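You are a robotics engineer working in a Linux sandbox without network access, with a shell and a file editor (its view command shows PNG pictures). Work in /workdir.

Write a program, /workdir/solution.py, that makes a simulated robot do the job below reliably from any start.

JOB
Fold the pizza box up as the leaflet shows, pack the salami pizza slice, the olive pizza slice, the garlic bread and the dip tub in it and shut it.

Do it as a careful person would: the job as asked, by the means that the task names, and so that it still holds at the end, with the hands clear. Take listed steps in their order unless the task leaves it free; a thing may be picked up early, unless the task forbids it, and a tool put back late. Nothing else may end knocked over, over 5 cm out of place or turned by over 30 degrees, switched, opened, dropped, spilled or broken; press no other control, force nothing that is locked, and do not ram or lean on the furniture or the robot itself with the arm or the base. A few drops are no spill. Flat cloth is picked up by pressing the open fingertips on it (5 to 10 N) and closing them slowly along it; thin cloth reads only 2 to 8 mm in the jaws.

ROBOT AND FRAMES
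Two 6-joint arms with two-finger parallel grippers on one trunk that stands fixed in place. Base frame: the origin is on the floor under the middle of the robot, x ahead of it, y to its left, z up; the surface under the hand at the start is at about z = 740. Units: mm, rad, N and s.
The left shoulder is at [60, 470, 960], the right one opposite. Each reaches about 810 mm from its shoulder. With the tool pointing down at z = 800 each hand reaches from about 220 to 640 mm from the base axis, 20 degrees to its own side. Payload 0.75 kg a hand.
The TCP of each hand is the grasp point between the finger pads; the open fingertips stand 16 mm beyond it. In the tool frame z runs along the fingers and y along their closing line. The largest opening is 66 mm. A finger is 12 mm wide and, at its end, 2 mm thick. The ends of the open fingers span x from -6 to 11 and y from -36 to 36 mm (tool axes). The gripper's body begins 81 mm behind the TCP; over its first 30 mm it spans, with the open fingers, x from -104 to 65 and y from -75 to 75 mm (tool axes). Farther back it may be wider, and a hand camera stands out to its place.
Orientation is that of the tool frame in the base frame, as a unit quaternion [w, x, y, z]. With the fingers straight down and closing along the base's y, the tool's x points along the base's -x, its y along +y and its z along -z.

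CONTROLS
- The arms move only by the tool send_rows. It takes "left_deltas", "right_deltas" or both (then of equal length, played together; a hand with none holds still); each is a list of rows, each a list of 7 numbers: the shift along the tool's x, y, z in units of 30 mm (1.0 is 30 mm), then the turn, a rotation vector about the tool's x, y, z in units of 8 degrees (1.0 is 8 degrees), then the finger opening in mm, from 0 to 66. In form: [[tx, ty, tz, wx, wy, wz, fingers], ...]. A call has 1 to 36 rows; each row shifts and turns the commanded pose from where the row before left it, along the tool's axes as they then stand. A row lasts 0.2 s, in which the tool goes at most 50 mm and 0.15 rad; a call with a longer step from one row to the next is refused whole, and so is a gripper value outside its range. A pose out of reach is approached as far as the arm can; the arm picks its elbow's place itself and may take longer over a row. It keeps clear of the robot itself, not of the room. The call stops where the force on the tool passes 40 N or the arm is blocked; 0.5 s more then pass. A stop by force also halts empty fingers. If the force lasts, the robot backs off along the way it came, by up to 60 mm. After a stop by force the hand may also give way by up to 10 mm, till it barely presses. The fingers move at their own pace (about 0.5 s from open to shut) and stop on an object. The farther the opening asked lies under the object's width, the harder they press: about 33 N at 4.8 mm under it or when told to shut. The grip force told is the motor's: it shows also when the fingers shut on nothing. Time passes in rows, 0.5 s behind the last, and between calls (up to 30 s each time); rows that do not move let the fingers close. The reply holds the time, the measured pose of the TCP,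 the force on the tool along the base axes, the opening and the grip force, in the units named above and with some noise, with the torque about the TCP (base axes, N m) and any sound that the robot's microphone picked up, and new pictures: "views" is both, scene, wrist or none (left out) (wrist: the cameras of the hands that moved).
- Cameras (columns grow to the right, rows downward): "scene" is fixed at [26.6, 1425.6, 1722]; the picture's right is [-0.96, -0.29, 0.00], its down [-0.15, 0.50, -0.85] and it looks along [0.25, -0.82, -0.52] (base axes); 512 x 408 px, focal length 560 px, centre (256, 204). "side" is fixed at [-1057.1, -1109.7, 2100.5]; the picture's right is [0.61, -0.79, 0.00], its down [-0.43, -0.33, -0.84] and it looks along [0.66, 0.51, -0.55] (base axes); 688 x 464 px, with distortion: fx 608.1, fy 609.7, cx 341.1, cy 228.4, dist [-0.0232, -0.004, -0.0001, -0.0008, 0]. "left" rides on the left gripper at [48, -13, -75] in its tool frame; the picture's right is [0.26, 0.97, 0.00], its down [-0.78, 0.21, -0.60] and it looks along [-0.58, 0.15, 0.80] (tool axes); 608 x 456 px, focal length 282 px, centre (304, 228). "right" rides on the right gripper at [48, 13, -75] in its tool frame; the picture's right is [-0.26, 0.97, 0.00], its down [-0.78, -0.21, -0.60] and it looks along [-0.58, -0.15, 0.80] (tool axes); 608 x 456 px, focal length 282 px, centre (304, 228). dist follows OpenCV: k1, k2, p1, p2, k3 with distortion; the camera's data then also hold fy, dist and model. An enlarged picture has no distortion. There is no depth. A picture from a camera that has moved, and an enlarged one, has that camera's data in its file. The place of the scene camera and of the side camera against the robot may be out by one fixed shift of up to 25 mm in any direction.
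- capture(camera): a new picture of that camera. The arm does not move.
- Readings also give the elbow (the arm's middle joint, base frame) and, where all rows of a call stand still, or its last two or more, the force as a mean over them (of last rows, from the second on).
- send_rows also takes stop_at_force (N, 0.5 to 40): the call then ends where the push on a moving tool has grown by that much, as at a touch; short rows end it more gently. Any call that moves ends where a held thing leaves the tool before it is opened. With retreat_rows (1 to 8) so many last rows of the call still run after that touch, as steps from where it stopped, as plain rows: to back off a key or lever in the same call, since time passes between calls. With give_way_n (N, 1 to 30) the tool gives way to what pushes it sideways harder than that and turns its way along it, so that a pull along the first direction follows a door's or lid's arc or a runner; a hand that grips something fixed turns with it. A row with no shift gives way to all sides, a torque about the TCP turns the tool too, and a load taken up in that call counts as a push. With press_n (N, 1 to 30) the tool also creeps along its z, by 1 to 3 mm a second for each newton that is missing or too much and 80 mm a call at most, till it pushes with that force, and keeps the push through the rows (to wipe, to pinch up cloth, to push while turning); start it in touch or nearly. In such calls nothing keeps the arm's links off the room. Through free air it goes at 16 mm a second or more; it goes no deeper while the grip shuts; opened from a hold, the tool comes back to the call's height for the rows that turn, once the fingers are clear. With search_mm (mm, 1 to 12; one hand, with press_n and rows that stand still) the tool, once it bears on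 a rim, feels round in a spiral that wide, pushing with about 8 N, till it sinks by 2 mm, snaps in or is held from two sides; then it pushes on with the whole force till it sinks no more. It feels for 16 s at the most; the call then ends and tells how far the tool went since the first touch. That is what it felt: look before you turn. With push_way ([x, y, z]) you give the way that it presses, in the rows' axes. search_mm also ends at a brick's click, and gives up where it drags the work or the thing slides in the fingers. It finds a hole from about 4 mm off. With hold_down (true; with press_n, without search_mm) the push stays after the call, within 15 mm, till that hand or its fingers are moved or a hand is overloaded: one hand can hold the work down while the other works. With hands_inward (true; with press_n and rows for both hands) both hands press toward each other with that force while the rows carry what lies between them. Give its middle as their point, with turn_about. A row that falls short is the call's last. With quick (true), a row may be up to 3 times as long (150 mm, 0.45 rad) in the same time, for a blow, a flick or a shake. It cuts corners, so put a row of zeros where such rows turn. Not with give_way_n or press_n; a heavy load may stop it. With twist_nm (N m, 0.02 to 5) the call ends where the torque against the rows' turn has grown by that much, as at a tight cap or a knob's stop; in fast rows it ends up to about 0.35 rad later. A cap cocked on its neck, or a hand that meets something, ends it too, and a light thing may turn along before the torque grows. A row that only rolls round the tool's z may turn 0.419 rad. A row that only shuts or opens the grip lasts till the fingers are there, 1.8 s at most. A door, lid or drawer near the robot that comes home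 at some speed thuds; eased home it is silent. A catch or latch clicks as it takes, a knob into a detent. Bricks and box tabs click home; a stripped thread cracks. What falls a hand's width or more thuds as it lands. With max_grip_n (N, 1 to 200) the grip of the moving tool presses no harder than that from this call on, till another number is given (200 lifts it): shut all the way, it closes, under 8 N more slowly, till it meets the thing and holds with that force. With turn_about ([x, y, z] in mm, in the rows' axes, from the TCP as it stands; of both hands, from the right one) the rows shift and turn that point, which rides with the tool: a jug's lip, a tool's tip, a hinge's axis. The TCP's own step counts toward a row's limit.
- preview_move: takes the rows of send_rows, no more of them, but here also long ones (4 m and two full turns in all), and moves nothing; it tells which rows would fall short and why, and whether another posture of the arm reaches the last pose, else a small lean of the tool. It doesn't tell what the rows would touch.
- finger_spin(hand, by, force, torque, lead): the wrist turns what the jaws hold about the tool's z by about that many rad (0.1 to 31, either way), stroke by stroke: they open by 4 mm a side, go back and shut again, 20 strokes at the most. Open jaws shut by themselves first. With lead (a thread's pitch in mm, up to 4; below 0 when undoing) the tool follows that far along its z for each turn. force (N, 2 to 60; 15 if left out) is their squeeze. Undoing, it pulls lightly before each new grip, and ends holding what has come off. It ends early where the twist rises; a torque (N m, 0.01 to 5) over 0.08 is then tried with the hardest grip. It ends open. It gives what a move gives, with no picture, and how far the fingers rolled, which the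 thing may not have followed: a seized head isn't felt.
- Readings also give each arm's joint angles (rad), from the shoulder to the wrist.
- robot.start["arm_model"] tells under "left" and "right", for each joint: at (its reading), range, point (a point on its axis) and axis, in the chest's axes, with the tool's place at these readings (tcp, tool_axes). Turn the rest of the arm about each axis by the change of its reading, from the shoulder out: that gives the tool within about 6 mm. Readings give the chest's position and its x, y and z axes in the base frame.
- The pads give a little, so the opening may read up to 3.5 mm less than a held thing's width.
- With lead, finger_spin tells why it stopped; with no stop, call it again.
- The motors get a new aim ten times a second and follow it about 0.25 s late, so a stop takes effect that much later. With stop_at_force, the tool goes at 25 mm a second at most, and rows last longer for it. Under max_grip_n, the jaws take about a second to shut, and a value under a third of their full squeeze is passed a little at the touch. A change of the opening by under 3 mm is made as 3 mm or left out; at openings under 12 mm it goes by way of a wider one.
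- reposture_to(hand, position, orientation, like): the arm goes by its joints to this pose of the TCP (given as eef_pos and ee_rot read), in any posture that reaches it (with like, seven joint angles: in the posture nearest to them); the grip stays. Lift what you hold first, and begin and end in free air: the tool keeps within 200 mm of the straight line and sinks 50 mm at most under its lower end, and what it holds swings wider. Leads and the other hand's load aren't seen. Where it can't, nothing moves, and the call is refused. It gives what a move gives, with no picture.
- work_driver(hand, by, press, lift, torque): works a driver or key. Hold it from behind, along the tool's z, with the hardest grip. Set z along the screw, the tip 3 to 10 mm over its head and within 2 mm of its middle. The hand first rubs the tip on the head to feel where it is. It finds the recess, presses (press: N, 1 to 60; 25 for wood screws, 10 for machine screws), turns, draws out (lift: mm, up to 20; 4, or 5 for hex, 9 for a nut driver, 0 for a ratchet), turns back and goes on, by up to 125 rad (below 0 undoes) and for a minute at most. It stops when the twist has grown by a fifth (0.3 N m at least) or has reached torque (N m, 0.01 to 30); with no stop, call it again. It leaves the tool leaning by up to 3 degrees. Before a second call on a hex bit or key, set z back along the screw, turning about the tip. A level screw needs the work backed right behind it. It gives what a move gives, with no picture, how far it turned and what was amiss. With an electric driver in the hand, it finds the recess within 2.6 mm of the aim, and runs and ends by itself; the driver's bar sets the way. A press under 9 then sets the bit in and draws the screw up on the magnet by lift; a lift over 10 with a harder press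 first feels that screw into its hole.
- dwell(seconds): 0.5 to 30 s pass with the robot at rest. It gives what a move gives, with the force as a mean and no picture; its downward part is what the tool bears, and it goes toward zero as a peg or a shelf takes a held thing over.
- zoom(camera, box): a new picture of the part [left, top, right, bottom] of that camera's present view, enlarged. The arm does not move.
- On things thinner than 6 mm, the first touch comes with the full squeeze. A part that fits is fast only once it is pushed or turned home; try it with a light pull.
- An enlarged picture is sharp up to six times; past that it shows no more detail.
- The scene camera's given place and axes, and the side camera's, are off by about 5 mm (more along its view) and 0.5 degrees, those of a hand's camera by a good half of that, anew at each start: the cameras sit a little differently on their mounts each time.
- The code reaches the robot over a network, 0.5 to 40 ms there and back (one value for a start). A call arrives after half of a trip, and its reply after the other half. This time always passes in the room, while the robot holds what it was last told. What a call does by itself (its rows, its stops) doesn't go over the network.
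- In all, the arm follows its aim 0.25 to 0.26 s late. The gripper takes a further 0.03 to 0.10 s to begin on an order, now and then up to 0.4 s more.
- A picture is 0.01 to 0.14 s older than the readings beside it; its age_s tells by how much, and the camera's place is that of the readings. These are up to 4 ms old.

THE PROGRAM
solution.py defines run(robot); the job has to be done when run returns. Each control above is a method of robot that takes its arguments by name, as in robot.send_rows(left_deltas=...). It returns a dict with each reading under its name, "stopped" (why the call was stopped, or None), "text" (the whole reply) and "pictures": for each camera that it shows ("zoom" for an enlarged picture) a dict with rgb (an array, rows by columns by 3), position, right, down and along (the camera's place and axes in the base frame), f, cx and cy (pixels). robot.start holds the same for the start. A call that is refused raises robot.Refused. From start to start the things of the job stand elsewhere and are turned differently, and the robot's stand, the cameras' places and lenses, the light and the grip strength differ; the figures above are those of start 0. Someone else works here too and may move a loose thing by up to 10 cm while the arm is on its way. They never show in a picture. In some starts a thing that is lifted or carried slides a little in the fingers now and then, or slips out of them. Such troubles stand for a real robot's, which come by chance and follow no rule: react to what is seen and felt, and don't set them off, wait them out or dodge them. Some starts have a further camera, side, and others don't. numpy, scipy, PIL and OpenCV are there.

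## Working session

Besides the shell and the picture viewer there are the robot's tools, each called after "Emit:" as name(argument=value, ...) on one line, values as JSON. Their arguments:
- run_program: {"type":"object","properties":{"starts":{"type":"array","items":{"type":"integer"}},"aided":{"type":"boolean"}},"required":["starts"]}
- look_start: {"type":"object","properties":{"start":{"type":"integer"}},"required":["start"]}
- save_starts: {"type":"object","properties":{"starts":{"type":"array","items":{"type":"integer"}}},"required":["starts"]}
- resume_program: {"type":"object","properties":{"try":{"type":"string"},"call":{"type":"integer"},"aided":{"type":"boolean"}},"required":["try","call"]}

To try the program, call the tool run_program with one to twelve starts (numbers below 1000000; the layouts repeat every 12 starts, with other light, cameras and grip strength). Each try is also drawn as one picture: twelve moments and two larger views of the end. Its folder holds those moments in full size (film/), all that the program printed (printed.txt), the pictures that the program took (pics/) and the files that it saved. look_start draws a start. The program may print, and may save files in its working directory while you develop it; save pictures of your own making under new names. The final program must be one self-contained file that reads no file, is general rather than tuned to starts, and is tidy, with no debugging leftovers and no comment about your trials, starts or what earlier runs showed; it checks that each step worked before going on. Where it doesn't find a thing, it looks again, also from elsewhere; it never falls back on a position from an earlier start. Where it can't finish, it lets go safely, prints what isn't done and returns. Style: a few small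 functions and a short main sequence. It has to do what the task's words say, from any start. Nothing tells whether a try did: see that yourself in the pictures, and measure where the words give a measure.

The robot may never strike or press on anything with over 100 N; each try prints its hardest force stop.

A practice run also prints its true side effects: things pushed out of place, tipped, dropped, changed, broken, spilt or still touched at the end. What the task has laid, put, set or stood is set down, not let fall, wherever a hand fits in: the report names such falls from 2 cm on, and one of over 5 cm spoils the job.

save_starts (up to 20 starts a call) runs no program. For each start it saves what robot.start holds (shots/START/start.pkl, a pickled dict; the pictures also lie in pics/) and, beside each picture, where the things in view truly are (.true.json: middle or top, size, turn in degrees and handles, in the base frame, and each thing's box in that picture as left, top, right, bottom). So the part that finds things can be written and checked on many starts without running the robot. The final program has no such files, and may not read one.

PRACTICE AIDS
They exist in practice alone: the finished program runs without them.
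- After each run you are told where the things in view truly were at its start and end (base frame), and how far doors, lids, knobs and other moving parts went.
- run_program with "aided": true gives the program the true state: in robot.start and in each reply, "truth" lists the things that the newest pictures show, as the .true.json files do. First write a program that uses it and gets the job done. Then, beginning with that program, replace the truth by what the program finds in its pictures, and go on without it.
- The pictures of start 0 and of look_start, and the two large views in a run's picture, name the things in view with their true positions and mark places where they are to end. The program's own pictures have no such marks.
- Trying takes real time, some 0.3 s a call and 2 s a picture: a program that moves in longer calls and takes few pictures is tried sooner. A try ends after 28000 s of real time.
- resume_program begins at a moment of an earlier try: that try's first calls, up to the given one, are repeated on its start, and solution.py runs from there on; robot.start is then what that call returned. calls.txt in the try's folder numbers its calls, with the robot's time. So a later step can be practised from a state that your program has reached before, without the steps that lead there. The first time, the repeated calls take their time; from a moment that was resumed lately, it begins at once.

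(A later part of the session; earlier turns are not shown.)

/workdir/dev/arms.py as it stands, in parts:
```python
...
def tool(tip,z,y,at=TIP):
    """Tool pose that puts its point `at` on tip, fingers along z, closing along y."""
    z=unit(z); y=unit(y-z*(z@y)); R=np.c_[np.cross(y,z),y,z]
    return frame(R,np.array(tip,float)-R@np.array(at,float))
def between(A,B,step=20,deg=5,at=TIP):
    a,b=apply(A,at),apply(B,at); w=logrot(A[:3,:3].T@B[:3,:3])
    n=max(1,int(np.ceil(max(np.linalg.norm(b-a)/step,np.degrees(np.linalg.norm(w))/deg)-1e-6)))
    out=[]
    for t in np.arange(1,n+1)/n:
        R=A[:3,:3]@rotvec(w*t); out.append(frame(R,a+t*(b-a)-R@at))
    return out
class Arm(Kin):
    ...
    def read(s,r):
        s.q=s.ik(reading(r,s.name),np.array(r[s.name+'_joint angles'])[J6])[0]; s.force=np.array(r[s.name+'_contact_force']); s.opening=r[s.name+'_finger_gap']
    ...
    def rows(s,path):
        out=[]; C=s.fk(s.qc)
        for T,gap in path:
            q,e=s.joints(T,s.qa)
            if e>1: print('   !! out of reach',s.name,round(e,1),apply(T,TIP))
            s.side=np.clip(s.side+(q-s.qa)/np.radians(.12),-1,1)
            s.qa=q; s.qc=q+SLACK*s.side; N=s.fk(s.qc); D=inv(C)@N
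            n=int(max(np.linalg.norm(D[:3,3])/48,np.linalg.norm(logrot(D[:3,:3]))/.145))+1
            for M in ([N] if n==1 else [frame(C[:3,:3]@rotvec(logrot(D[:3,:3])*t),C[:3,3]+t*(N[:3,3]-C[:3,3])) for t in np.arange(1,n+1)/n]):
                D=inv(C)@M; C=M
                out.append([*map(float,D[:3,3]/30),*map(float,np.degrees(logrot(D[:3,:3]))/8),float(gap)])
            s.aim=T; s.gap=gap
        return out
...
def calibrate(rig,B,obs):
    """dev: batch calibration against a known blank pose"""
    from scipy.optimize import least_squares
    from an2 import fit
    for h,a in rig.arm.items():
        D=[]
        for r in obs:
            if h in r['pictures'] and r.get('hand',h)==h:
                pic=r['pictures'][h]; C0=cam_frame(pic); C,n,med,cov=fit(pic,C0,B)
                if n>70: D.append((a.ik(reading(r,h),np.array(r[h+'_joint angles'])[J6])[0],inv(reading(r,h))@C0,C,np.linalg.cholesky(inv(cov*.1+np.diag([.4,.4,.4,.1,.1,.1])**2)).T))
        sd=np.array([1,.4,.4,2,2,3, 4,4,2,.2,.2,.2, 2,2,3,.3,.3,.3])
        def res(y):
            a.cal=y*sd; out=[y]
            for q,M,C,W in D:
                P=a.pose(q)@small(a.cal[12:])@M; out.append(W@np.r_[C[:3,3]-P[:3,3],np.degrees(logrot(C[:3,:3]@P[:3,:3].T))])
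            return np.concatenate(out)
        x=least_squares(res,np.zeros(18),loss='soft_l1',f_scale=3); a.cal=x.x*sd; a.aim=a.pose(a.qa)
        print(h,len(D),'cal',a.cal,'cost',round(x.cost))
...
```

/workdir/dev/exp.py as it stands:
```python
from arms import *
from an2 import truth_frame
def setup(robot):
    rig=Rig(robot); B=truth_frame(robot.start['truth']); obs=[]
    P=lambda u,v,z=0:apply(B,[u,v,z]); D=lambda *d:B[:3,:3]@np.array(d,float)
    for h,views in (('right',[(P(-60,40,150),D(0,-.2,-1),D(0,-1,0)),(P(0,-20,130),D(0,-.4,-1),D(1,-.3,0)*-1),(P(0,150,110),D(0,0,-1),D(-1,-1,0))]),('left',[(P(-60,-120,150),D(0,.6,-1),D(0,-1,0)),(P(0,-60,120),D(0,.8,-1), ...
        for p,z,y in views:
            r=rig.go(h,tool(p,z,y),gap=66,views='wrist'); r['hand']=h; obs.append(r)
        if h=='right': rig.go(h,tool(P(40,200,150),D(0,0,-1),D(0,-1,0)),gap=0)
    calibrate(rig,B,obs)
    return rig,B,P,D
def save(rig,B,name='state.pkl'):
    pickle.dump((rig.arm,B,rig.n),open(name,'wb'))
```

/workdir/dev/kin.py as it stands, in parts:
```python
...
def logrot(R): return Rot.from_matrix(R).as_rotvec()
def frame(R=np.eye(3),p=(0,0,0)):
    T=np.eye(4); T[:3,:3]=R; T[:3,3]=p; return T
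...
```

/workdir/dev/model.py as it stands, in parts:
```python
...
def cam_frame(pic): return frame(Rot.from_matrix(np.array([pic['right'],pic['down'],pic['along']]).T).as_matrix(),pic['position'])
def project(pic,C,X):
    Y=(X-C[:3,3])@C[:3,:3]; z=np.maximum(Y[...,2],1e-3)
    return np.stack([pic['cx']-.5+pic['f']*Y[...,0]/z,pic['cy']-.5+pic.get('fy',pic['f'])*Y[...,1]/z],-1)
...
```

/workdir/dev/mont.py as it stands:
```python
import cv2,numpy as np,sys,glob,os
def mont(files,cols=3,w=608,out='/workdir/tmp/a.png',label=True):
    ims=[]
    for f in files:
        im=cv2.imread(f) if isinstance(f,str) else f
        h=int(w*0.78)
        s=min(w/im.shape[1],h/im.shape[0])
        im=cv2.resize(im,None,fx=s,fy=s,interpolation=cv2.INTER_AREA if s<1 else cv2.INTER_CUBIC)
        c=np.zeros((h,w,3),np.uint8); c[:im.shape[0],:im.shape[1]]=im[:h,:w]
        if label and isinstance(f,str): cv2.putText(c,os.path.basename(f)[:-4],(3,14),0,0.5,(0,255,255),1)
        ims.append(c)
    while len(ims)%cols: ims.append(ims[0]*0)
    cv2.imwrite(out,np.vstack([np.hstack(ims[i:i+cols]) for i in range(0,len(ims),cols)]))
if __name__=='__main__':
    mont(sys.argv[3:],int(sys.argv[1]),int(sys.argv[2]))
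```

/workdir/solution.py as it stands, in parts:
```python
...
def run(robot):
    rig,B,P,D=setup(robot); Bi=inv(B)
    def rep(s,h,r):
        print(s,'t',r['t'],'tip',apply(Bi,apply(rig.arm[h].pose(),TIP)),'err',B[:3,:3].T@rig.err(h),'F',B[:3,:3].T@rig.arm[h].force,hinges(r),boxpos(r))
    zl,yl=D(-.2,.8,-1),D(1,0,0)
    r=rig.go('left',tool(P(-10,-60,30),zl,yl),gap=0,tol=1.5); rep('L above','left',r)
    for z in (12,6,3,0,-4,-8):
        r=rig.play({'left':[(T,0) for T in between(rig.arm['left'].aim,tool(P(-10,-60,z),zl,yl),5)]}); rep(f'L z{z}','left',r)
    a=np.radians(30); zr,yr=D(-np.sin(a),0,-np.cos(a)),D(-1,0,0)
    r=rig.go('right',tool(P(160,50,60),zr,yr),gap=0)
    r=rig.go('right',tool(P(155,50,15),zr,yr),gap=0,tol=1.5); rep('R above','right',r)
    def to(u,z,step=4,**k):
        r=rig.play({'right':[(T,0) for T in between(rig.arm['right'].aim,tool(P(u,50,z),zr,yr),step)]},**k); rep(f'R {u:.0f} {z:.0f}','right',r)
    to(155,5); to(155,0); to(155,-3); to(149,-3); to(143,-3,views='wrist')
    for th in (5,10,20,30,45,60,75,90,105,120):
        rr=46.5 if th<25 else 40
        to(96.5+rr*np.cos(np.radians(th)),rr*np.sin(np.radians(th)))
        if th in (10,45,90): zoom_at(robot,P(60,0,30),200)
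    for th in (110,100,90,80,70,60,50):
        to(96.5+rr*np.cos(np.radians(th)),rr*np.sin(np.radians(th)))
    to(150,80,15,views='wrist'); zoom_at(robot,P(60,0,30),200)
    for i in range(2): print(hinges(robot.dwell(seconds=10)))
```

View /workdir/tmp/a.png

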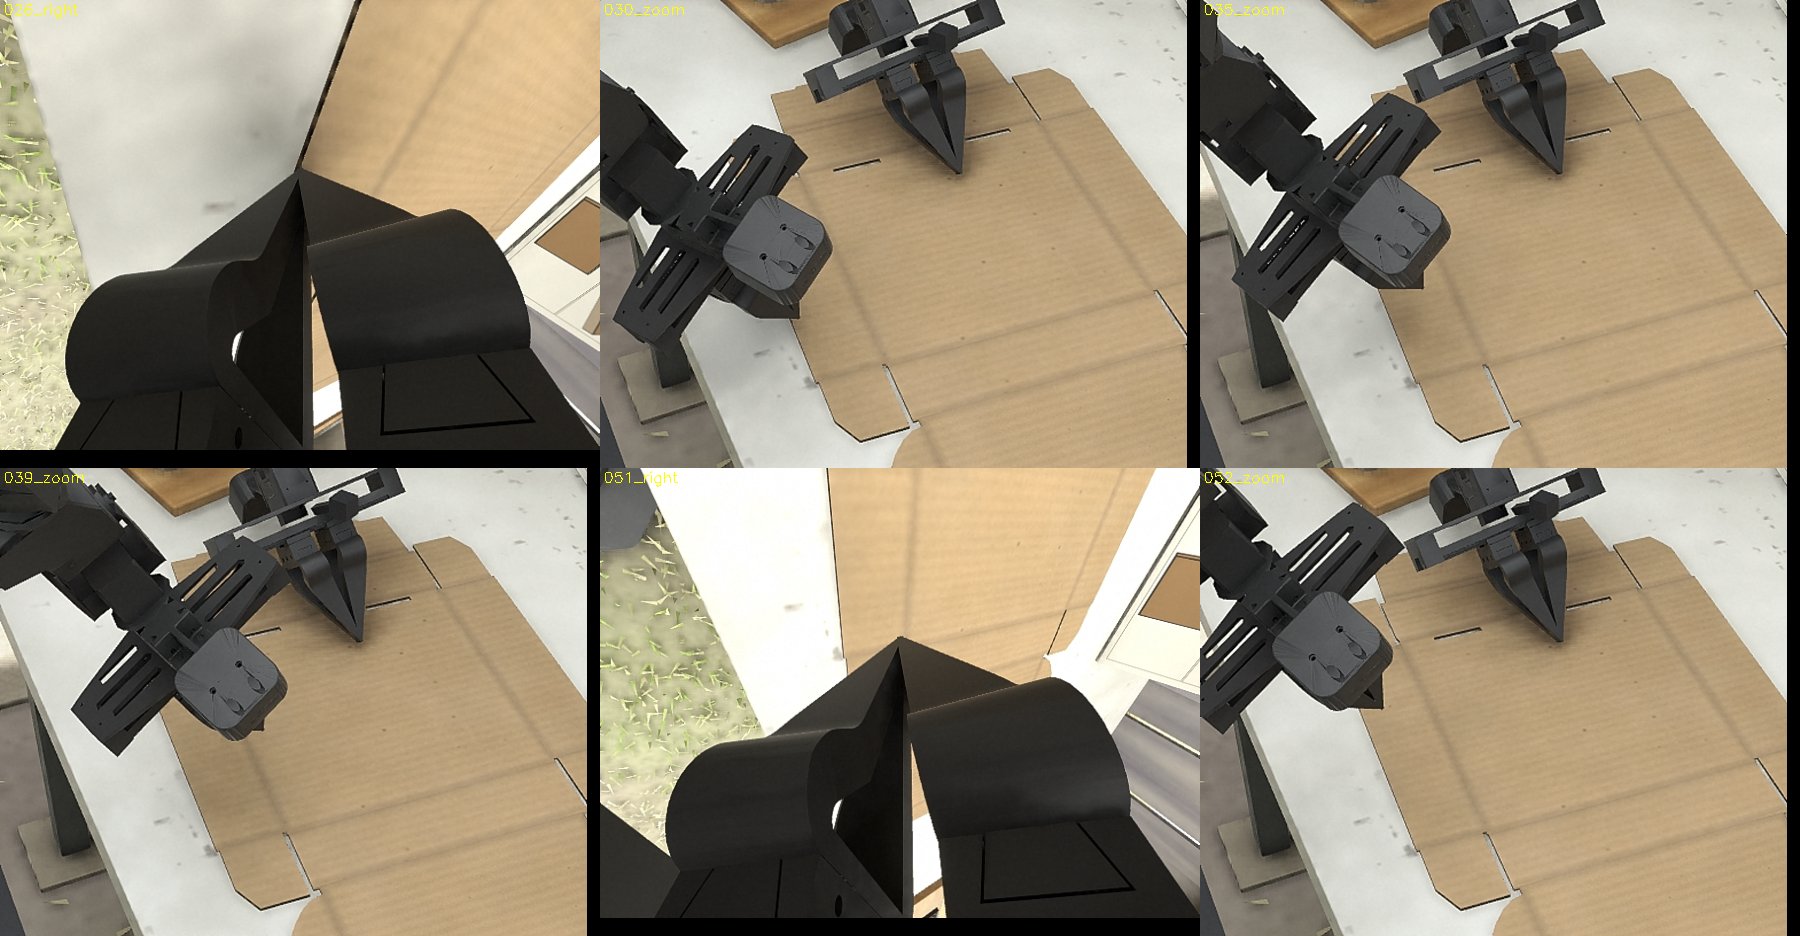

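```bash
cd /workdir; cat > dev/top.py <<'EOF'
import sys; sys.path.insert(0,'dev')
import pickle
from model import *
from mont import mont
ims=[]
X,Y=np.meshgrid(np.arange(900,0,-2.),np.arange(620,-780,-2.),indexing='ij')
for i in range(12):
    r=pickle.load(open(f'shots/{i}/start.pkl','rb')); out=None
    for c in ('side','scene'):
        pic=r['pictures'][c]; x=project(pic,cam_frame(pic),np.stack([X,Y,0*X+740],-1)).astype('f4')
        im=cv2.remap(pic['rgb'][...,::-1],x[...,0],x[...,1],cv2.INTER_LINEAR)
        if out is None: out=im
        else: m=im.max(2)>85; out[m]=im[m]
    for x in range(100,900,100): cv2.line(out,(0,(900-x)//2),(700,(900-x)//2),(255,0,0) if x in(200,600) else (255,200,150),1)
    for y in range(-600,601,200): cv2.line(out,((620-y)//2,0),((620-y)//2,450),(255,0,0) if y==0 else (255,200,150),1)
    cv2.putText(out,str(i),(5,25),0,1,(0,0,255),2); ims.append(out)
cv2.imwrite('tmp/a.png',np.vstack([np.hstack(ims[k:k+3]) for k in range(0,12,3)]))
EOF
python3 dev/top.py
```

```text
(no output)
```

View /workdir/tmp/a.png

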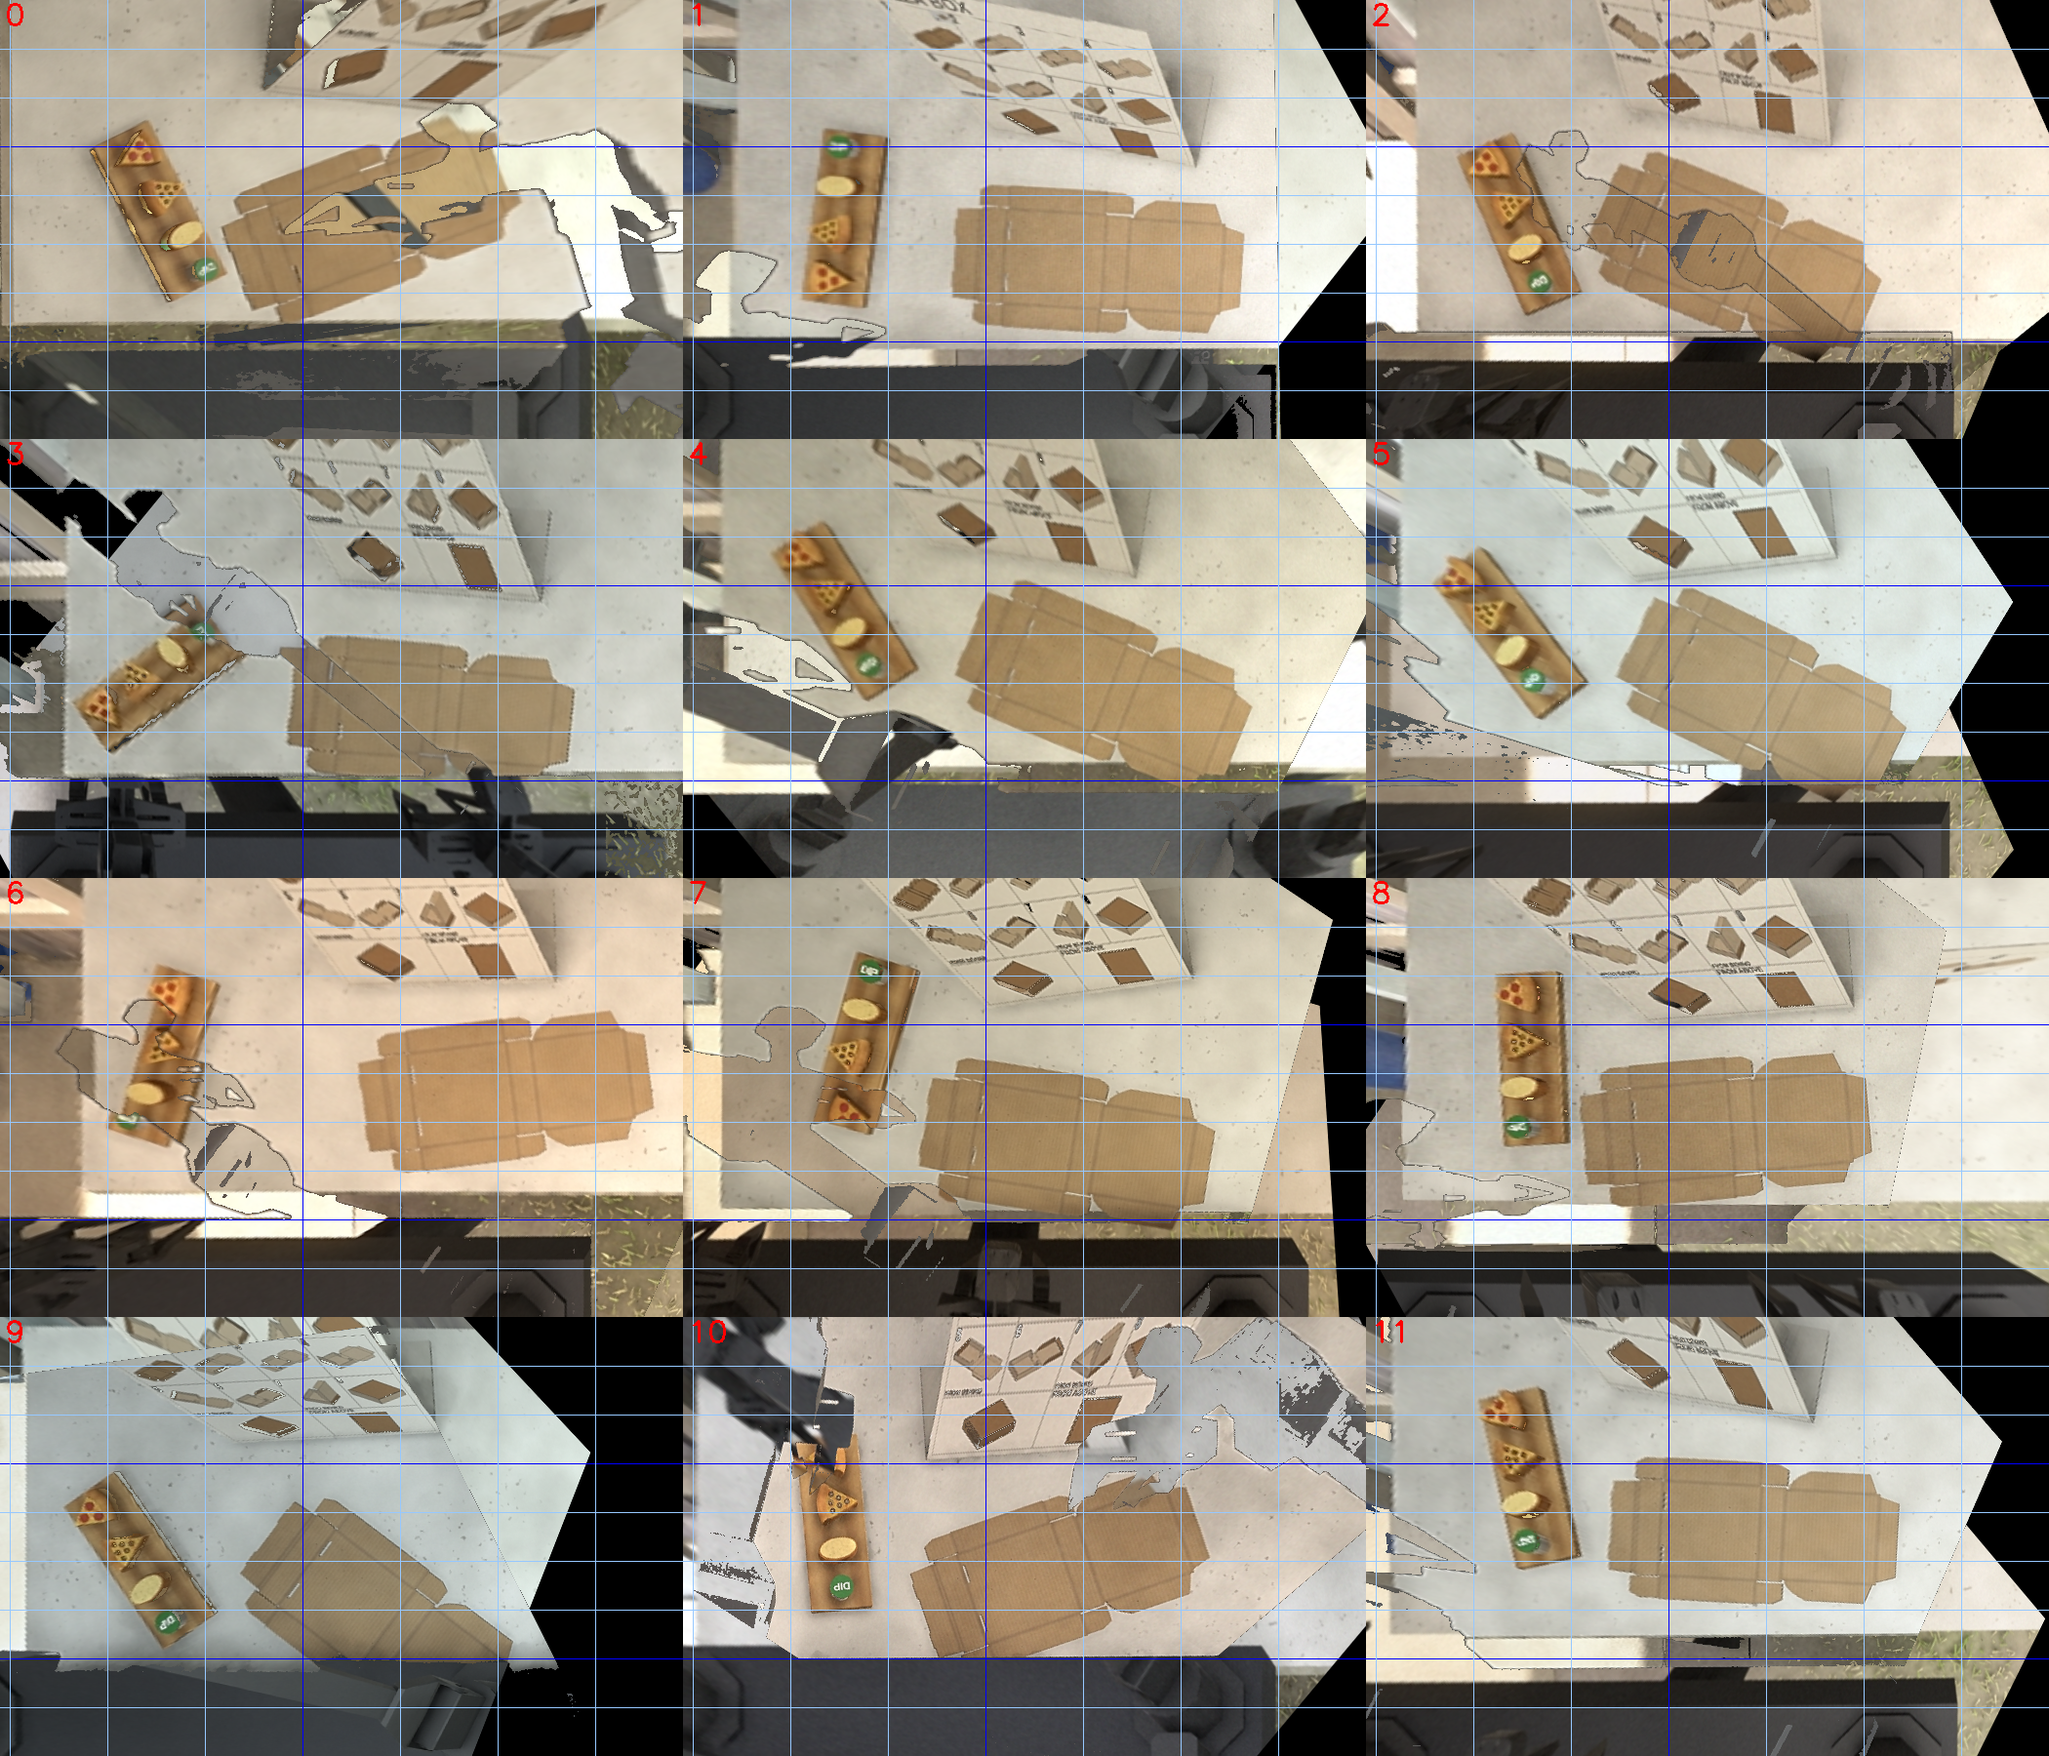

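```bash
cd /workdir
sed -i "s/zr,yr=D(-np.sin(a),0,-np.cos(a)),D(-1,0,0)/zr,yr=D(-np.sin(a),-.2,-np.cos(a)),D(1,0,0)/; s/for z in (12,6,3,0,-4,-8)/for z in (8,0,-12)/" solution.py; sed -i "s/if e>1: print('   !! out/if e>1 and not getattr(s,'warned',0): s.warned=1; print('   !! out/" dev/arms.py
```

```text
(no output)
```

Emit:
run_program(starts=[11], aided=true)

```text
start 11: the program ran to its end; ended at 79 s after 44 calls; force stops 0; side effects: pizza box is still touched; picture: runs/008_start11/film.png
truly, at the start (base frame, mm): pizza box middle [463.0, -104.0, 741.0], turned 176.0 degrees; salami pizza slice middle [687.0, 292.0, 762.0], turned -165.0 degrees; pizza box inside top [463.0, -106.0, 743.0], turned 176.0 degrees; olive pizza slice middle [599.0, 254.0, 762.0], turned 10.0 degrees; garlic bread middle [508.0, 243.0, 761.0], turned 108.0 degrees; dip tub middle [431.0, 227.0, 763.0], turned 102.0 degrees; pizza board middle [569.0, 257.0, 746.0], turned 102.0 degrees; pizza box right side middle [342.0, -97.0, 741.0], turned to 0.0 degrees (shut 90.0, open 0.0); pizza box right front ear middle [350.0, 30.0, 741.0], turned to -0.0 degrees (shut 90.0, open 0.0); pizza box right back ear middle [335.0, -222.0, 741.0], turned to 0.0 degrees (shut 90.0, open 0.0); pizza box front wall middle [470.0, 21.0, 741.0], turned to -0.0 degrees (shut 90.0, open 0.0); pizza box wall top middle [472.0, 49.0, 741.0], turned to 0.0 degrees (shut 90.0, open 0.0); pizza box inner wall middle [474.0, 75.0, 741.0], turned to 0.0 degrees (shut 90.0, open 0.0); pizza box back wall middle [455.0, -230.0, 741.0], turned to -0.0 degrees (shut 90.0, open 0.0); pizza box right lid wing middle [336.0, -346.0, 741.0], turned to 0.0 degrees (shut 90.0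, open 0.0); pizza box left side middle [583.0, -112.0, 741.0], turned to 0.0 degrees (shut 90.0, open 0.0)
truly, at the end (base frame, mm): pizza box middle [466.0, -109.0, 741.0], turned 176.0 degrees; salami pizza slice middle [687.0, 292.0, 762.0], turned -165.0 degrees; pizza box inside top [466.0, -110.0, 743.0], turned 176.0 degrees; olive pizza slice middle [599.0, 254.0, 762.0], turned 10.0 degrees; garlic bread middle [508.0, 243.0, 761.0], turned 108.0 degrees; dip tub middle [431.0, 227.0, 763.0], turned 102.0 degrees; pizza box front wall middle [475.0, 17.0, 741.0], turned to 0.0 degrees (shut 90.0, open 0.0); pizza box wall top middle [476.0, 44.0, 742.0], turned to -0.0 degrees (shut 90.0, open 0.0); pizza box inner wall middle [478.0, 71.0, 742.0], turned to -0.0 degrees (shut 90.0, open 0.0); pizza box left front ear middle [595.0, 10.0, 742.0], turned to 0.0 degrees (shut 90.0, open 0.0); pizza box left side middle [586.0, -117.0, 742.0], turned to 0.0 degrees (shut 90.0, open 0.0); pizza box right front ear middle [354.0, 27.0, 742.0], turned to 0.0 degrees (shut 90.0, open 0.0); pizza box right side middle [346.0, -100.0, 742.0], turned to 0.0 degrees (shut 90.0, open 0.0); pizza box right back ear middle [337.0, -225.0, 742.0], turned to 0.0 degrees (shut 90.0, open 0.0); pizza box back wall middle [457.0, -234.0, 741.0], turned to 0.0 degrees (shut 90.0, open 0.0); pizza box left back ear middle [578.0, -242.0, 742.0], turned to 0.0 degrees (shut 90.0, open 0.0)
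truly, parts that move: pizza box right side turns from 90 (shut) to 0 (open) degrees: 0 at the start, 0 to 0 on the way, 0 at the end; pizza box right front ear turns from 90 (shut) to 0 (open) degrees: -0 at the start, -0 to -0 on the way, 0 at the end; pizza box right back ear turns from 90 (shut) to 0 (open) degrees: 0 at the start, 0 to 0 on the way, 0 at the end; pizza box front wall turns from 90 (shut) to 0 (open) degrees: -0 at the start, -0 to -0 on the way, 0 at the end; pizza box wall top turns from 90 (shut) to 0 (open) degrees: 0 at the start, 0 to 0 on the way, -0 at the end; pizza box inner wall turns from 90 (shut) to 0 (open) degrees: 0 at the start, 0 to 0 on the way, -0 at the end; pizza box back wall turns from 90 (shut) to 0 (open) degrees: -0 at the start, -0 to -0 on the way, 0 at the end; pizza box right lid wing turns from 90 (shut) to 0 (open) degrees: 0 at the start, 0 to 0 on the way, 0 at the end
hort by 3.0 mm and 0.0 rad)"]
R 155 -3 t 37.8 tip [159.1  49.8  44.7] err [ 4.1 -0.2 47.7] F [ 0.9 -0.8  4.5] {} ([465.0, -108.0, 741.0], 176.0, 0)
R 149 -3 t 38.7 tip [154.9  53.3  43.2] err [ 5.9  3.3 46.2] F [4.1 7.5 5.1] {} ([465.0, -108.0, 741.0], 176.0, 0)
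R 143 -3 t 39.6 tip [150.1  54.2  42.6] err [ 7.1  4.2 45.6] F [4.7 9.8 4.6] {} ([465.0, -108.0, 741.0], 176.0, 0)
R 143 4 t 40.5 tip [149.8  55.2  47.2] err [ 7.   5.2 43.2] F [-2.4 -4.5 -9.1] {} ([465.0, -108.0, 741.0], 176.0, 0)
R 142 8 t 41.5 tip [148.6  54.7  52.5] err [ 6.3  4.7 44.4] F [-1.7 -9.2 -9.5] {} ([466.0, -108.0, 741.0], 176.0, 0)
R 140 16 t 42.6 tip [147.5  57.2  58. ] err [ 7.3  7.2 42.1] F [ -0.    0.7 -10.1] {} ([466.0, -108.0, 741.0], 176.0, 0)
R 131 20 t 43.7 tip [137.8  53.2  64.1] err [ 6.7  3.2 44.1] F [ 1.4  0.6 -9.4] {} ([466.0, -108.0, 741.0], 176.0, 0)
R 125 28 t 44.8 tip [132.7  52.2  72.2] err [ 7.9  2.2 43.9] F [  1.3   0.6 -10. ] {} ([466.0, -108.0, 741.0], 176.0, 0)
R 116 35 t 46.0 tip [123.8  51.   78.1] err [ 7.3  1.  43.5] F [-0.6  0.6 -8.4] {} ([466.0, -108.0, 741.0], 176.0, 0)
R 107 39 t 47.1 tip [114.2  51.2  82.6] err [ 7.3  1.2 44. ] F [ 0.3  0.  -8.5] {} ([466.0, -108.0, 741.0], 176.0, 0)
R 96 40 t 48.2 tip [104.6  53.3  85.3] err [ 8.1  3.3 45.3] F [5.8 8.8 4. ] {} ([466.0, -108.0, 741.0], 176.0, 0)
R 86 39 t 49.3 tip [94.  52.9 83.5] err [ 7.9  2.9 44.9] F [6.8 9.2 3.8] {} ([466.0, -108.0, 741.0], 176.0, 0)
R 76 35 t 50.5 tip [84.  52.7 79.7] err [ 7.5  2.7 45. ] F [6.9 8.5 4.9] {} ([466.0, -108.0, 741.0], 176.0, 0)
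R 83 38 t 51.4 tip [90.3 53.7 80.4] err [ 7.4  3.7 42.8] F [ -7.6 -11.1  -6.6] {} ([466.0, -108.0, 741.0], 176.0, 0)
R 90 39 t 52.3 tip [96.7 53.7 83.5] err [ 7.2  3.7 44.1] F [ -7.9 -10.1  -5.9] {} ([466.0, -108.0, 741.0], 176.0, 0)
R 96 40 t 53.2 tip [103.6  53.8  83.7] err [ 7.1  3.8 43.7] F [ -7.5 -10.6  -6.2] {} ([466.0, -108.0, 741.0], 176.0, 0)
R 103 39 t 54.2 tip [109.9  53.3  84. ] err [ 6.4  3.3 44.6] F [ -7.7 -10.9  -7.6] {} ([466.0, -108.0, 741.0], 176.0, 0)
R 110 38 t 55.1 tip [116.5  53.9  81.3] err [ 6.3  3.9 43.7] F [ -7.6 -10.9  -7.6] {} ([466.0, -108.0, 741.0], 176.0, 0)
R 116 35 t 56.0 tip [123.8  56.2  77.7] err [ 7.3  6.2 43.1] F [-5.1 -5.6 -0.6] {} ([466.0, -108.0, 741.0], 176.0, 0)
R 122 31 t 56.9 tip [129.4  55.1  76.2] err [ 7.2  5.1 45.5] F [-2.1 -1.2  4.9] {} ([466.0, -108.0, 741.0], 176.0, 0)
R 150 80 t 58.2 tip [157.4  55.9 123.3] err [ 7.4  5.9 43.3] F [-4.6 -8.2 -7.8] {} ([466.0, -108.0, 741.0], 176.0, 0)
{}
{}
```

```bash
cd /workdir; head -22 runs/008*/printed.txt; python3 dev/mont.py 3 600 $(ls runs/008*/pics/*.png | tail -6)
```

```text
left 3 cal [ 0.3  0.4 -0.2 -0.2  1.5 -0.9 11.1  7.7 -0.3 -0.1  0.2 -0.   4.8 -0.8 -1.9  0.7  1.4  0. ] cost 66
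right 3 cal [-0.7 -0.2 -0.   1.5  1.  -1.9  0.8  0.9 -0.  -0.  -0.1 -0.   0.9 -0.8  1.9  0.  -0.3 -0. ] cost 4
L above t 25.7 tip [-10.3 -61.   30.1] err [-0.3 -1.   0.1] F [-4.   2.3  3.7] {} ([463.0, -104.0, 741.0], 176.0, 0)
L z8 t 27.3 tip [-11.3 -58.9   9. ] err [-1.3  1.1  1. ] F [ 12.8 -11.7   7.2] {} ([463.0, -104.0, 741.0], 176.0, 0)
L z0 t 28.2 tip [-10.9 -58.4   1.5] err [-0.9  1.6  1.5] F [ 12.2 -11.1   6.2] {} ([463.0, -104.0, 741.0], 176.0, 0)
L z-12 t 29.3 tip [-14.2 -55.    0.9] err [-4.2  5.  12.9] F [ 12.5 -11.8  12.9] {} ([465.0, -107.0, 741.0], 176.0, 0)
   >> ["right hand out of reach, approached as far as the arm can: row 2 (row 2: the arm would meet the robot's body; short by 13.0 mm and 0.0 rad)"]
   >> ["right hand out of reach, approached as far as the arm can: row 1 (row 1: the arm would meet the robot's body; short by 32.0 mm and 0.0 rad)"]
R above t 35.4 tip [159.2  49.2  45.1] err [ 4.2 -0.8 30.1] F [ 0.3 -2.   6.1] {} ([465.0, -108.0, 741.0], 176.0, 0)
   >> ["right hand out of reach, approached as far as the arm can: row 1 (row 1: the arm would meet the robot's body; short by 3.0 mm and 0.0 rad)"]
R 155 5 t 36.1 tip [159.1  49.4  45. ] err [ 4.1 -0.6 40. ] F [ 1.3 -1.3  5.6] {} ([465.0, -108.0, 741.0], 176.0, 0)
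R 155 0 t 37.0 tip [159.1  49.6  44.8] err [ 4.1 -0.4 44.8] F [ 0.9 -2.1  4.2] {} ([465.0, -108.0, 741.0], 176.0, 0)
   >> ["right hand out of reach, approached as far as the arm can: row 1 (row 1: the arm would meet the robot's body; short by 3.0 mm and 0.0 rad)"]
R 155 -3 t 37.8 tip [159.1  49.8  44.7] err [ 4.1 -0.2 47.7] F [ 0.9 -0.8  4.5] {} ([465.0, -108.0, 741.0], 176.0, 0)
R 149 -3 t 38.7 tip [154.9  53.3  43.2] err [ 5.9  3.3 46.2] F [4.1 7.5 5.1] {} ([465.0, -108.0, 741.0], 176.0, 0)
R 143 -3 t 39.6 tip [150.1  54.2  42.6] err [ 7.1  4.2 45.6] F [4.7 9.8 4.6] {} ([465.0, -108.0, 741.0], 176.0, 0)
R 143 4 t 40.5 tip [149.8  55.2  47.2] err [ 7.   5.2 43.2] F [-2.4 -4.5 -9.1] {} ([465.0, -108.0, 741.0], 176.0, 0)
R 142 8 t 41.5 tip [148.6  54.7  52.5] err [ 6.3  4.7 44.4] F [-1.7 -9.2 -9.5] {} ([466.0, -108.0, 741.0], 176.0, 0)
R 140 16 t 42.6 tip [147.5  57.2  58. ] err [ 7.3  7.2 42.1] F [ -0.    0.7 -10.1] {} ([466.0, -108.0, 741.0], 176.0, 0)
R 131 20 t 43.7 tip [137.8  53.2  64.1] err [ 6.7  3.2 44.1] F [ 1.4  0.6 -9.4] {} ([466.0, -108.0, 741.0], 176.0, 0)
R 125 28 t 44.8 tip [132.7  52.2  72.2] err [ 7.9  2.2 43.9] F [  1.3   0.6 -10. ] {} ([466.0, -108.0, 741.0], 176.0, 0)
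R 116 35 t 46.0 tip [123.8  51.   78.1] err [ 7.3  1.  43.5] F [-0.6  0.6 -8.4] {} ([466.0, -108.0, 741.0], 176.0, 0)
```

View /workdir/tmp/a.png

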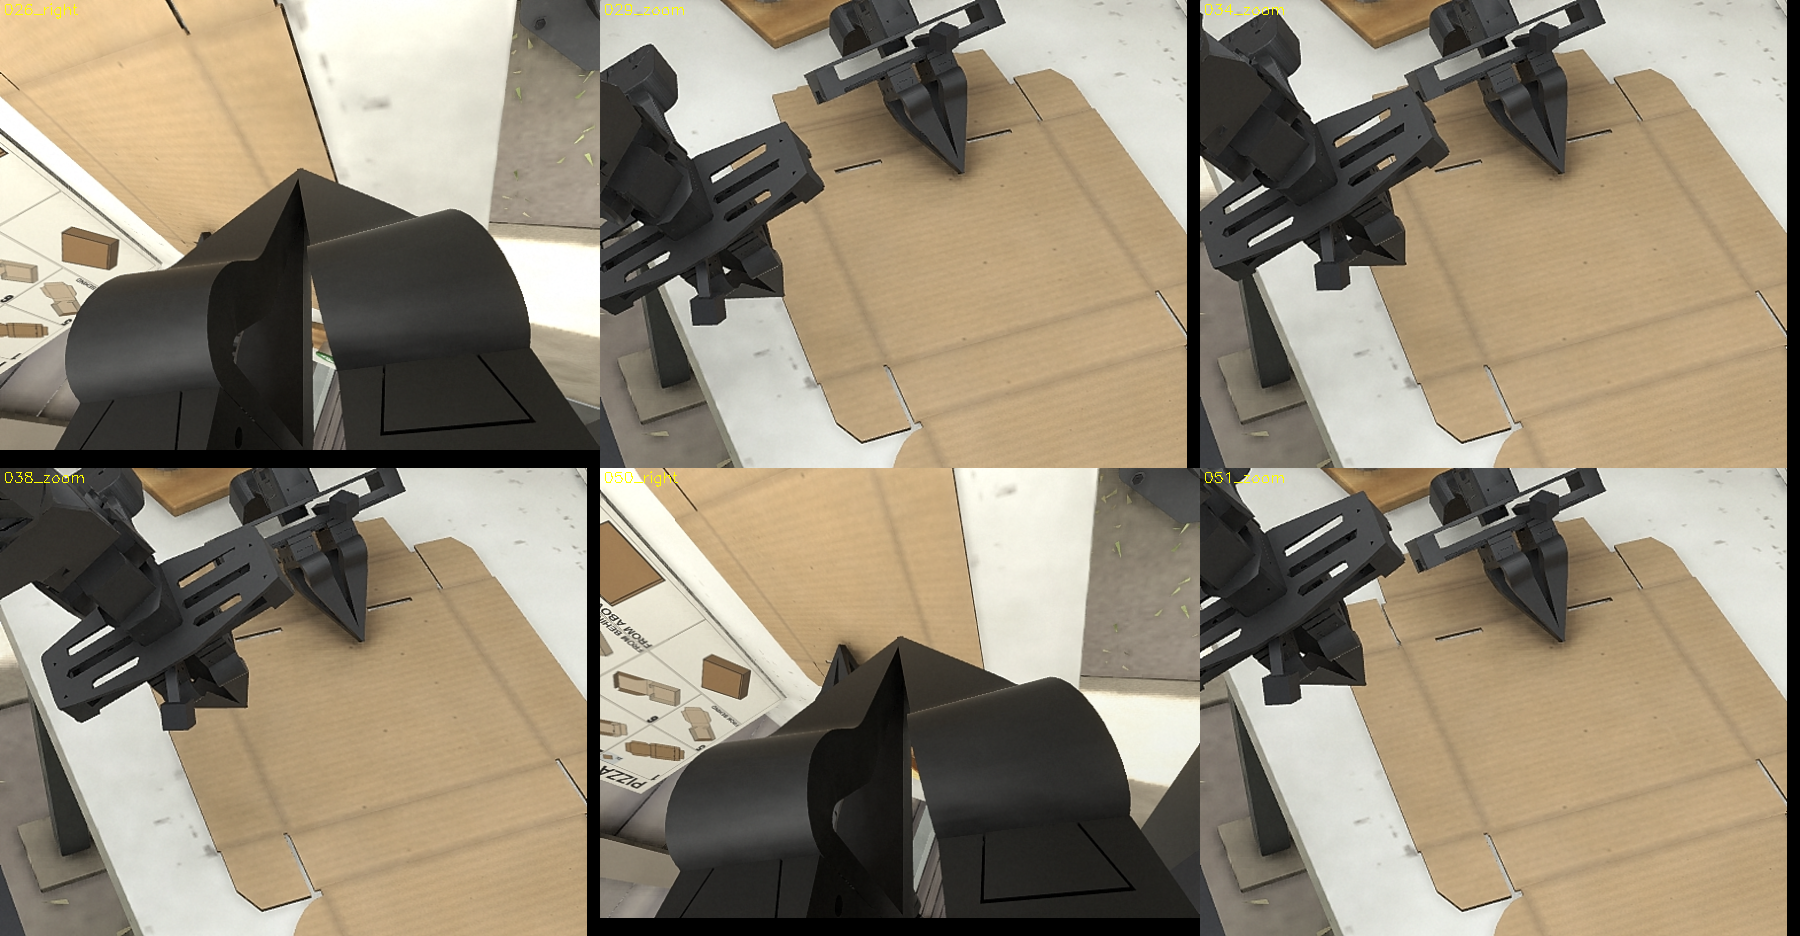

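```bash
cd /workdir; cat > dev/proxy.py <<'EOF'
class Proxy:
    """dev: counts calls"""
    def __init__(s,robot,n=0): s._r=robot; s.n=n; s.start=robot.start; s.Refused=robot.Refused
    def __getattr__(s,k):
        f=getattr(s._r,k)
        def g(**kw):
            r=f(**kw); s.n+=1; return r
        return g
EOF
python3 - <<'EOF'
s=open('/workdir/solution.py').read()
s=s.replace("a=np.radians(30); zr,yr=D(-np.sin(a),-.2,-np.cos(a)),D(1,0,0)","a=np.radians(8); zr,yr=D(-np.sin(a),-.3,-np.cos(a)),D(1,0,0)")
s=s.replace("    zl,yl=","""    def probe(h,A,Bb):
        a=rig.arm[h]; C=a.fk(a.qc); rows=[]
        for N in [frame(A[:3,:3],A[:3,3]+[0,0,0])]+between(A,Bb,5,90)[:35]:
            Dd=inv(C)@N; C=N; rows.append([*map(float,Dd[:3,3]/30),*map(float,np.degrees(logrot(Dd[:3,:3]))/8),0.])
        t=robot.preview_move(**{h+'_deltas':rows})['text']; return t[:150]
    for z in (740,760,780):
      for nm,y,zz in (('rail x',(-1,0,0),(0,0,-1)),('rail y',(0,1,0),(0,0,-1)),('rail x 45',(-1,0,0),(0,1,-1))):
        print(z,nm,probe('right',tool((350,-150,z),np.array(zz,float),np.array(y,float)),tool((175,-150,z),np.array(zz,float),np.array(y,float))))
    zl,yl=""")
open('/workdir/solution.py','w').write(s)
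EOF
```

```text
(no output)
```

Emit:
run_program(starts=[11], aided=true)

```text
start 11: the program ran to its end; ended at 81 s after 54 calls; force stops 1, the hardest at 40 N; side effects: pizza box is still touched; picture: runs/009_start11/film.png
truly, at the start (base frame, mm): pizza box middle [463.0, -104.0, 741.0], turned 176.0 degrees; salami pizza slice middle [687.0, 292.0, 762.0], turned -165.0 degrees; pizza box inside top [463.0, -106.0, 743.0], turned 176.0 degrees; olive pizza slice middle [599.0, 254.0, 762.0], turned 10.0 degrees; garlic bread middle [508.0, 243.0, 761.0], turned 108.0 degrees; dip tub middle [431.0, 227.0, 763.0], turned 102.0 degrees; pizza board middle [569.0, 257.0, 746.0], turned 102.0 degrees; pizza box right side middle [342.0, -97.0, 741.0], turned to 0.0 degrees (shut 90.0, open 0.0); pizza box right front ear middle [350.0, 30.0, 741.0], turned to -0.0 degrees (shut 90.0, open 0.0); pizza box right back ear middle [335.0, -222.0, 741.0], turned to 0.0 degrees (shut 90.0, open 0.0); pizza box front wall middle [470.0, 21.0, 741.0], turned to -0.0 degrees (shut 90.0, open 0.0); pizza box wall top middle [472.0, 49.0, 741.0], turned to 0.0 degrees (shut 90.0, open 0.0); pizza box inner wall middle [474.0, 75.0, 741.0], turned to 0.0 degrees (shut 90.0, open 0.0); pizza box back wall middle [455.0, -230.0, 741.0], turned to -0.0 degrees (shut 90.0, open 0.0); pizza box right lid wing middle [336.0, -346.0, 741.0], turned to 0.0 degrees (shut 90.0, open 0.0); pizza box left side middle [583.0, -112.0, 741.0], turned to 0.0 degrees (shut 90.0, open 0.0)
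truly, at the end (base frame, mm): pizza box middle [466.0, -108.0, 741.0], turned 176.0 degrees; salami pizza slice middle [687.0, 292.0, 762.0], turned -165.0 degrees; pizza box inside top [466.0, -110.0, 743.0], turned 176.0 degrees; olive pizza slice middle [599.0, 254.0, 762.0], turned 10.0 degrees; garlic bread middle [508.0, 243.0, 761.0], turned 108.0 degrees; dip tub middle [431.0, 227.0, 763.0], turned 102.0 degrees; pizza box front wall middle [474.0, 18.0, 742.0], turned to 0.0 degrees (shut 90.0, open 0.0); pizza box wall top middle [476.0, 45.0, 742.0], turned to -0.0 degrees (shut 90.0, open 0.0); pizza box inner wall middle [478.0, 72.0, 742.0], turned to -0.0 degrees (shut 90.0, open 0.0); pizza box right side middle [346.0, -100.0, 742.0], turned to 0.1 degrees (shut 90.0, open 0.0); pizza box right back ear middle [338.0, -225.0, 742.0], turned to 0.0 degrees (shut 90.0, open 0.0); pizza box left front ear middle [595.0, 11.0, 742.0], turned to -0.0 degrees (shut 90.0, open 0.0); pizza box left side middle [587.0, -116.0, 742.0], turned to 0.0 degrees (shut 90.0, open 0.0); pizza box right front ear middle [354.0, 27.0, 742.0], turned to -0.0 degrees (shut 90.0, open 0.0); pizza box back wall middle [458.0, -233.0, 741.0], turned to 0.0 degrees (shut 90.0, open 0.0); pizza box right lid wing middle [339.0, -350.0, 742.0], turned to 0.0 degrees (shut 90.0, open 0.0)
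truly, parts that move: pizza box right side turns from 90 (shut) to 0 (open) degrees: 0 at the start, 0 to 0.1 on the way, 0.1 at the end; pizza box right front ear turns from 90 (shut) to 0 (open) degrees: -0 at the start, -0 to -0 on the way, -0 at the end; pizza box right back ear turns from 90 (shut) to 0 (open) degrees: 0 at the start, 0 to 0 on the way, 0 at the end; pizza box front wall turns from 90 (shut) to 0 (open) degrees: -0 at the start, -0 to -0 on the way, 0 at the end; pizza box wall top turns from 90 (shut) to 0 (open) degrees: 0 at the start, 0 to 0 on the way, -0 at the end; pizza box inner wall turns from 90 (shut) to 0 (open) degrees: 0 at the start, 0 to 0 on the way, -0 at the end; pizza box back wall turns from 90 (shut) to 0 (open) degrees: -0 at the start, -0 to -0 on the way, 0 at the end; pizza box right lid wing turns from 90 (shut) to 0 (open) degrees: 0 at the start, 0 to 0 on the way, 0 at the end
] {} ([466.0, -108.0, 741.0], 176.0, 0)
   >> ['stops so far: 1, the hardest at 40 N']
R 131 20 t 45.1 tip [134.   52.   16.3] err [ 2.8  2.  -3.7] F [ 2.2  0.9 -9.1] {} ([466.0, -108.0, 741.0], 176.0, 0)
   >> ['stops so far: 1, the hardest at 40 N']
R 125 28 t 46.2 tip [128.   52.2  24. ] err [ 3.2  2.2 -4.3] F [  1.3   0.6 -10.7] {} ([466.0, -108.0, 741.0], 176.0, 0)
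   >> ['stops so far: 1, the hardest at 40 N']
R 116 35 t 47.4 tip [119.6  52.   30.6] err [ 3.1  2.  -4.1] F [ 2.   0.5 -9.6] {} ([466.0, -108.0, 741.0], 176.0, 0)
   >> ['stops so far: 1, the hardest at 40 N']
R 107 39 t 48.6 tip [109.6  51.6  35.8] err [ 2.8  1.6 -2.8] F [6.6 7.5 1.7] {} ([466.0, -108.0, 741.0], 176.0, 0)
   >> ['stops so far: 1, the hardest at 40 N']
R 96 40 t 49.7 tip [99.8 51.  37.1] err [ 3.3  1.  -2.9] F [9.3 8.3 3.7] {} ([466.0, -108.0, 741.0], 176.0, 0)
   >> ['stops so far: 1, the hardest at 40 N']
R 86 39 t 50.9 tip [89.4 51.  35.8] err [ 3.3  1.  -2.8] F [10.2  8.1  3.9] {} ([466.0, -108.0, 741.0], 176.0, 0)
   >> ['stops so far: 1, the hardest at 40 N']
R 76 35 t 52.0 tip [80.2 51.1 31.6] err [ 3.7  1.1 -3. ] F [9.5 8.2 4.3] {} ([466.0, -108.0, 741.0], 176.0, 0)
   >> ['stops so far: 1, the hardest at 40 N']
R 83 38 t 52.9 tip [86.8 52.5 31.6] err [ 4.   2.5 -6. ] F [-11.   -9.   -8.5] {} ([466.0, -108.0, 741.0], 176.0, 0)
   >> ['stops so far: 1, the hardest at 40 N']
R 90 39 t 53.8 tip [92.4 52.3 33.4] err [ 2.8  2.3 -6. ] F [-9.1 -9.5 -7.7] {} ([466.0, -108.0, 741.0], 176.0, 0)
   >> ['stops so far: 1, the hardest at 40 N']
R 96 40 t 54.8 tip [99.4 52.5 34.2] err [ 2.9  2.5 -5.8] F [-10.3  -9.7  -8.1] {} ([466.0, -108.0, 741.0], 176.0, 0)
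   >> ['stops so far: 1, the hardest at 40 N']
R 103 39 t 55.7 tip [106.4  51.8  33.6] err [ 3.   1.8 -5.7] F [-10.  -10.   -7.5] {} ([466.0, -108.0, 741.0], 176.0, 0)
   >> ['stops so far: 1, the hardest at 40 N']
R 110 38 t 56.6 tip [113.6  52.9  32.5] err [ 3.4  2.9 -5.1] F [-9.8 -9.2 -7.8] {} ([466.0, -108.0, 741.0], 176.0, 0)
   >> ['stops so far: 1, the hardest at 40 N']
R 116 35 t 57.5 tip [119.7  52.5  30.2] err [ 3.2  2.5 -4.4] F [-9.  -9.2 -8.4] {} ([466.0, -108.0, 741.0], 176.0, 0)
   >> ['stops so far: 1, the hardest at 40 N']
R 122 31 t 58.4 tip [125.2  52.9  26.6] err [ 3.   2.9 -4. ] F [-5.5 -4.5 -0.8] {} ([466.0, -108.0, 741.0], 176.0, 0)
   >> ['stops so far: 1, the hardest at 40 N']
R 150 80 t 59.8 tip [152.8  53.5  75.3] err [ 2.8  3.5 -4.7] F [-7.5 -9.1 -7.4] {} ([466.0, -108.0, 741.0], 176.0, 0)
{}
{}
```

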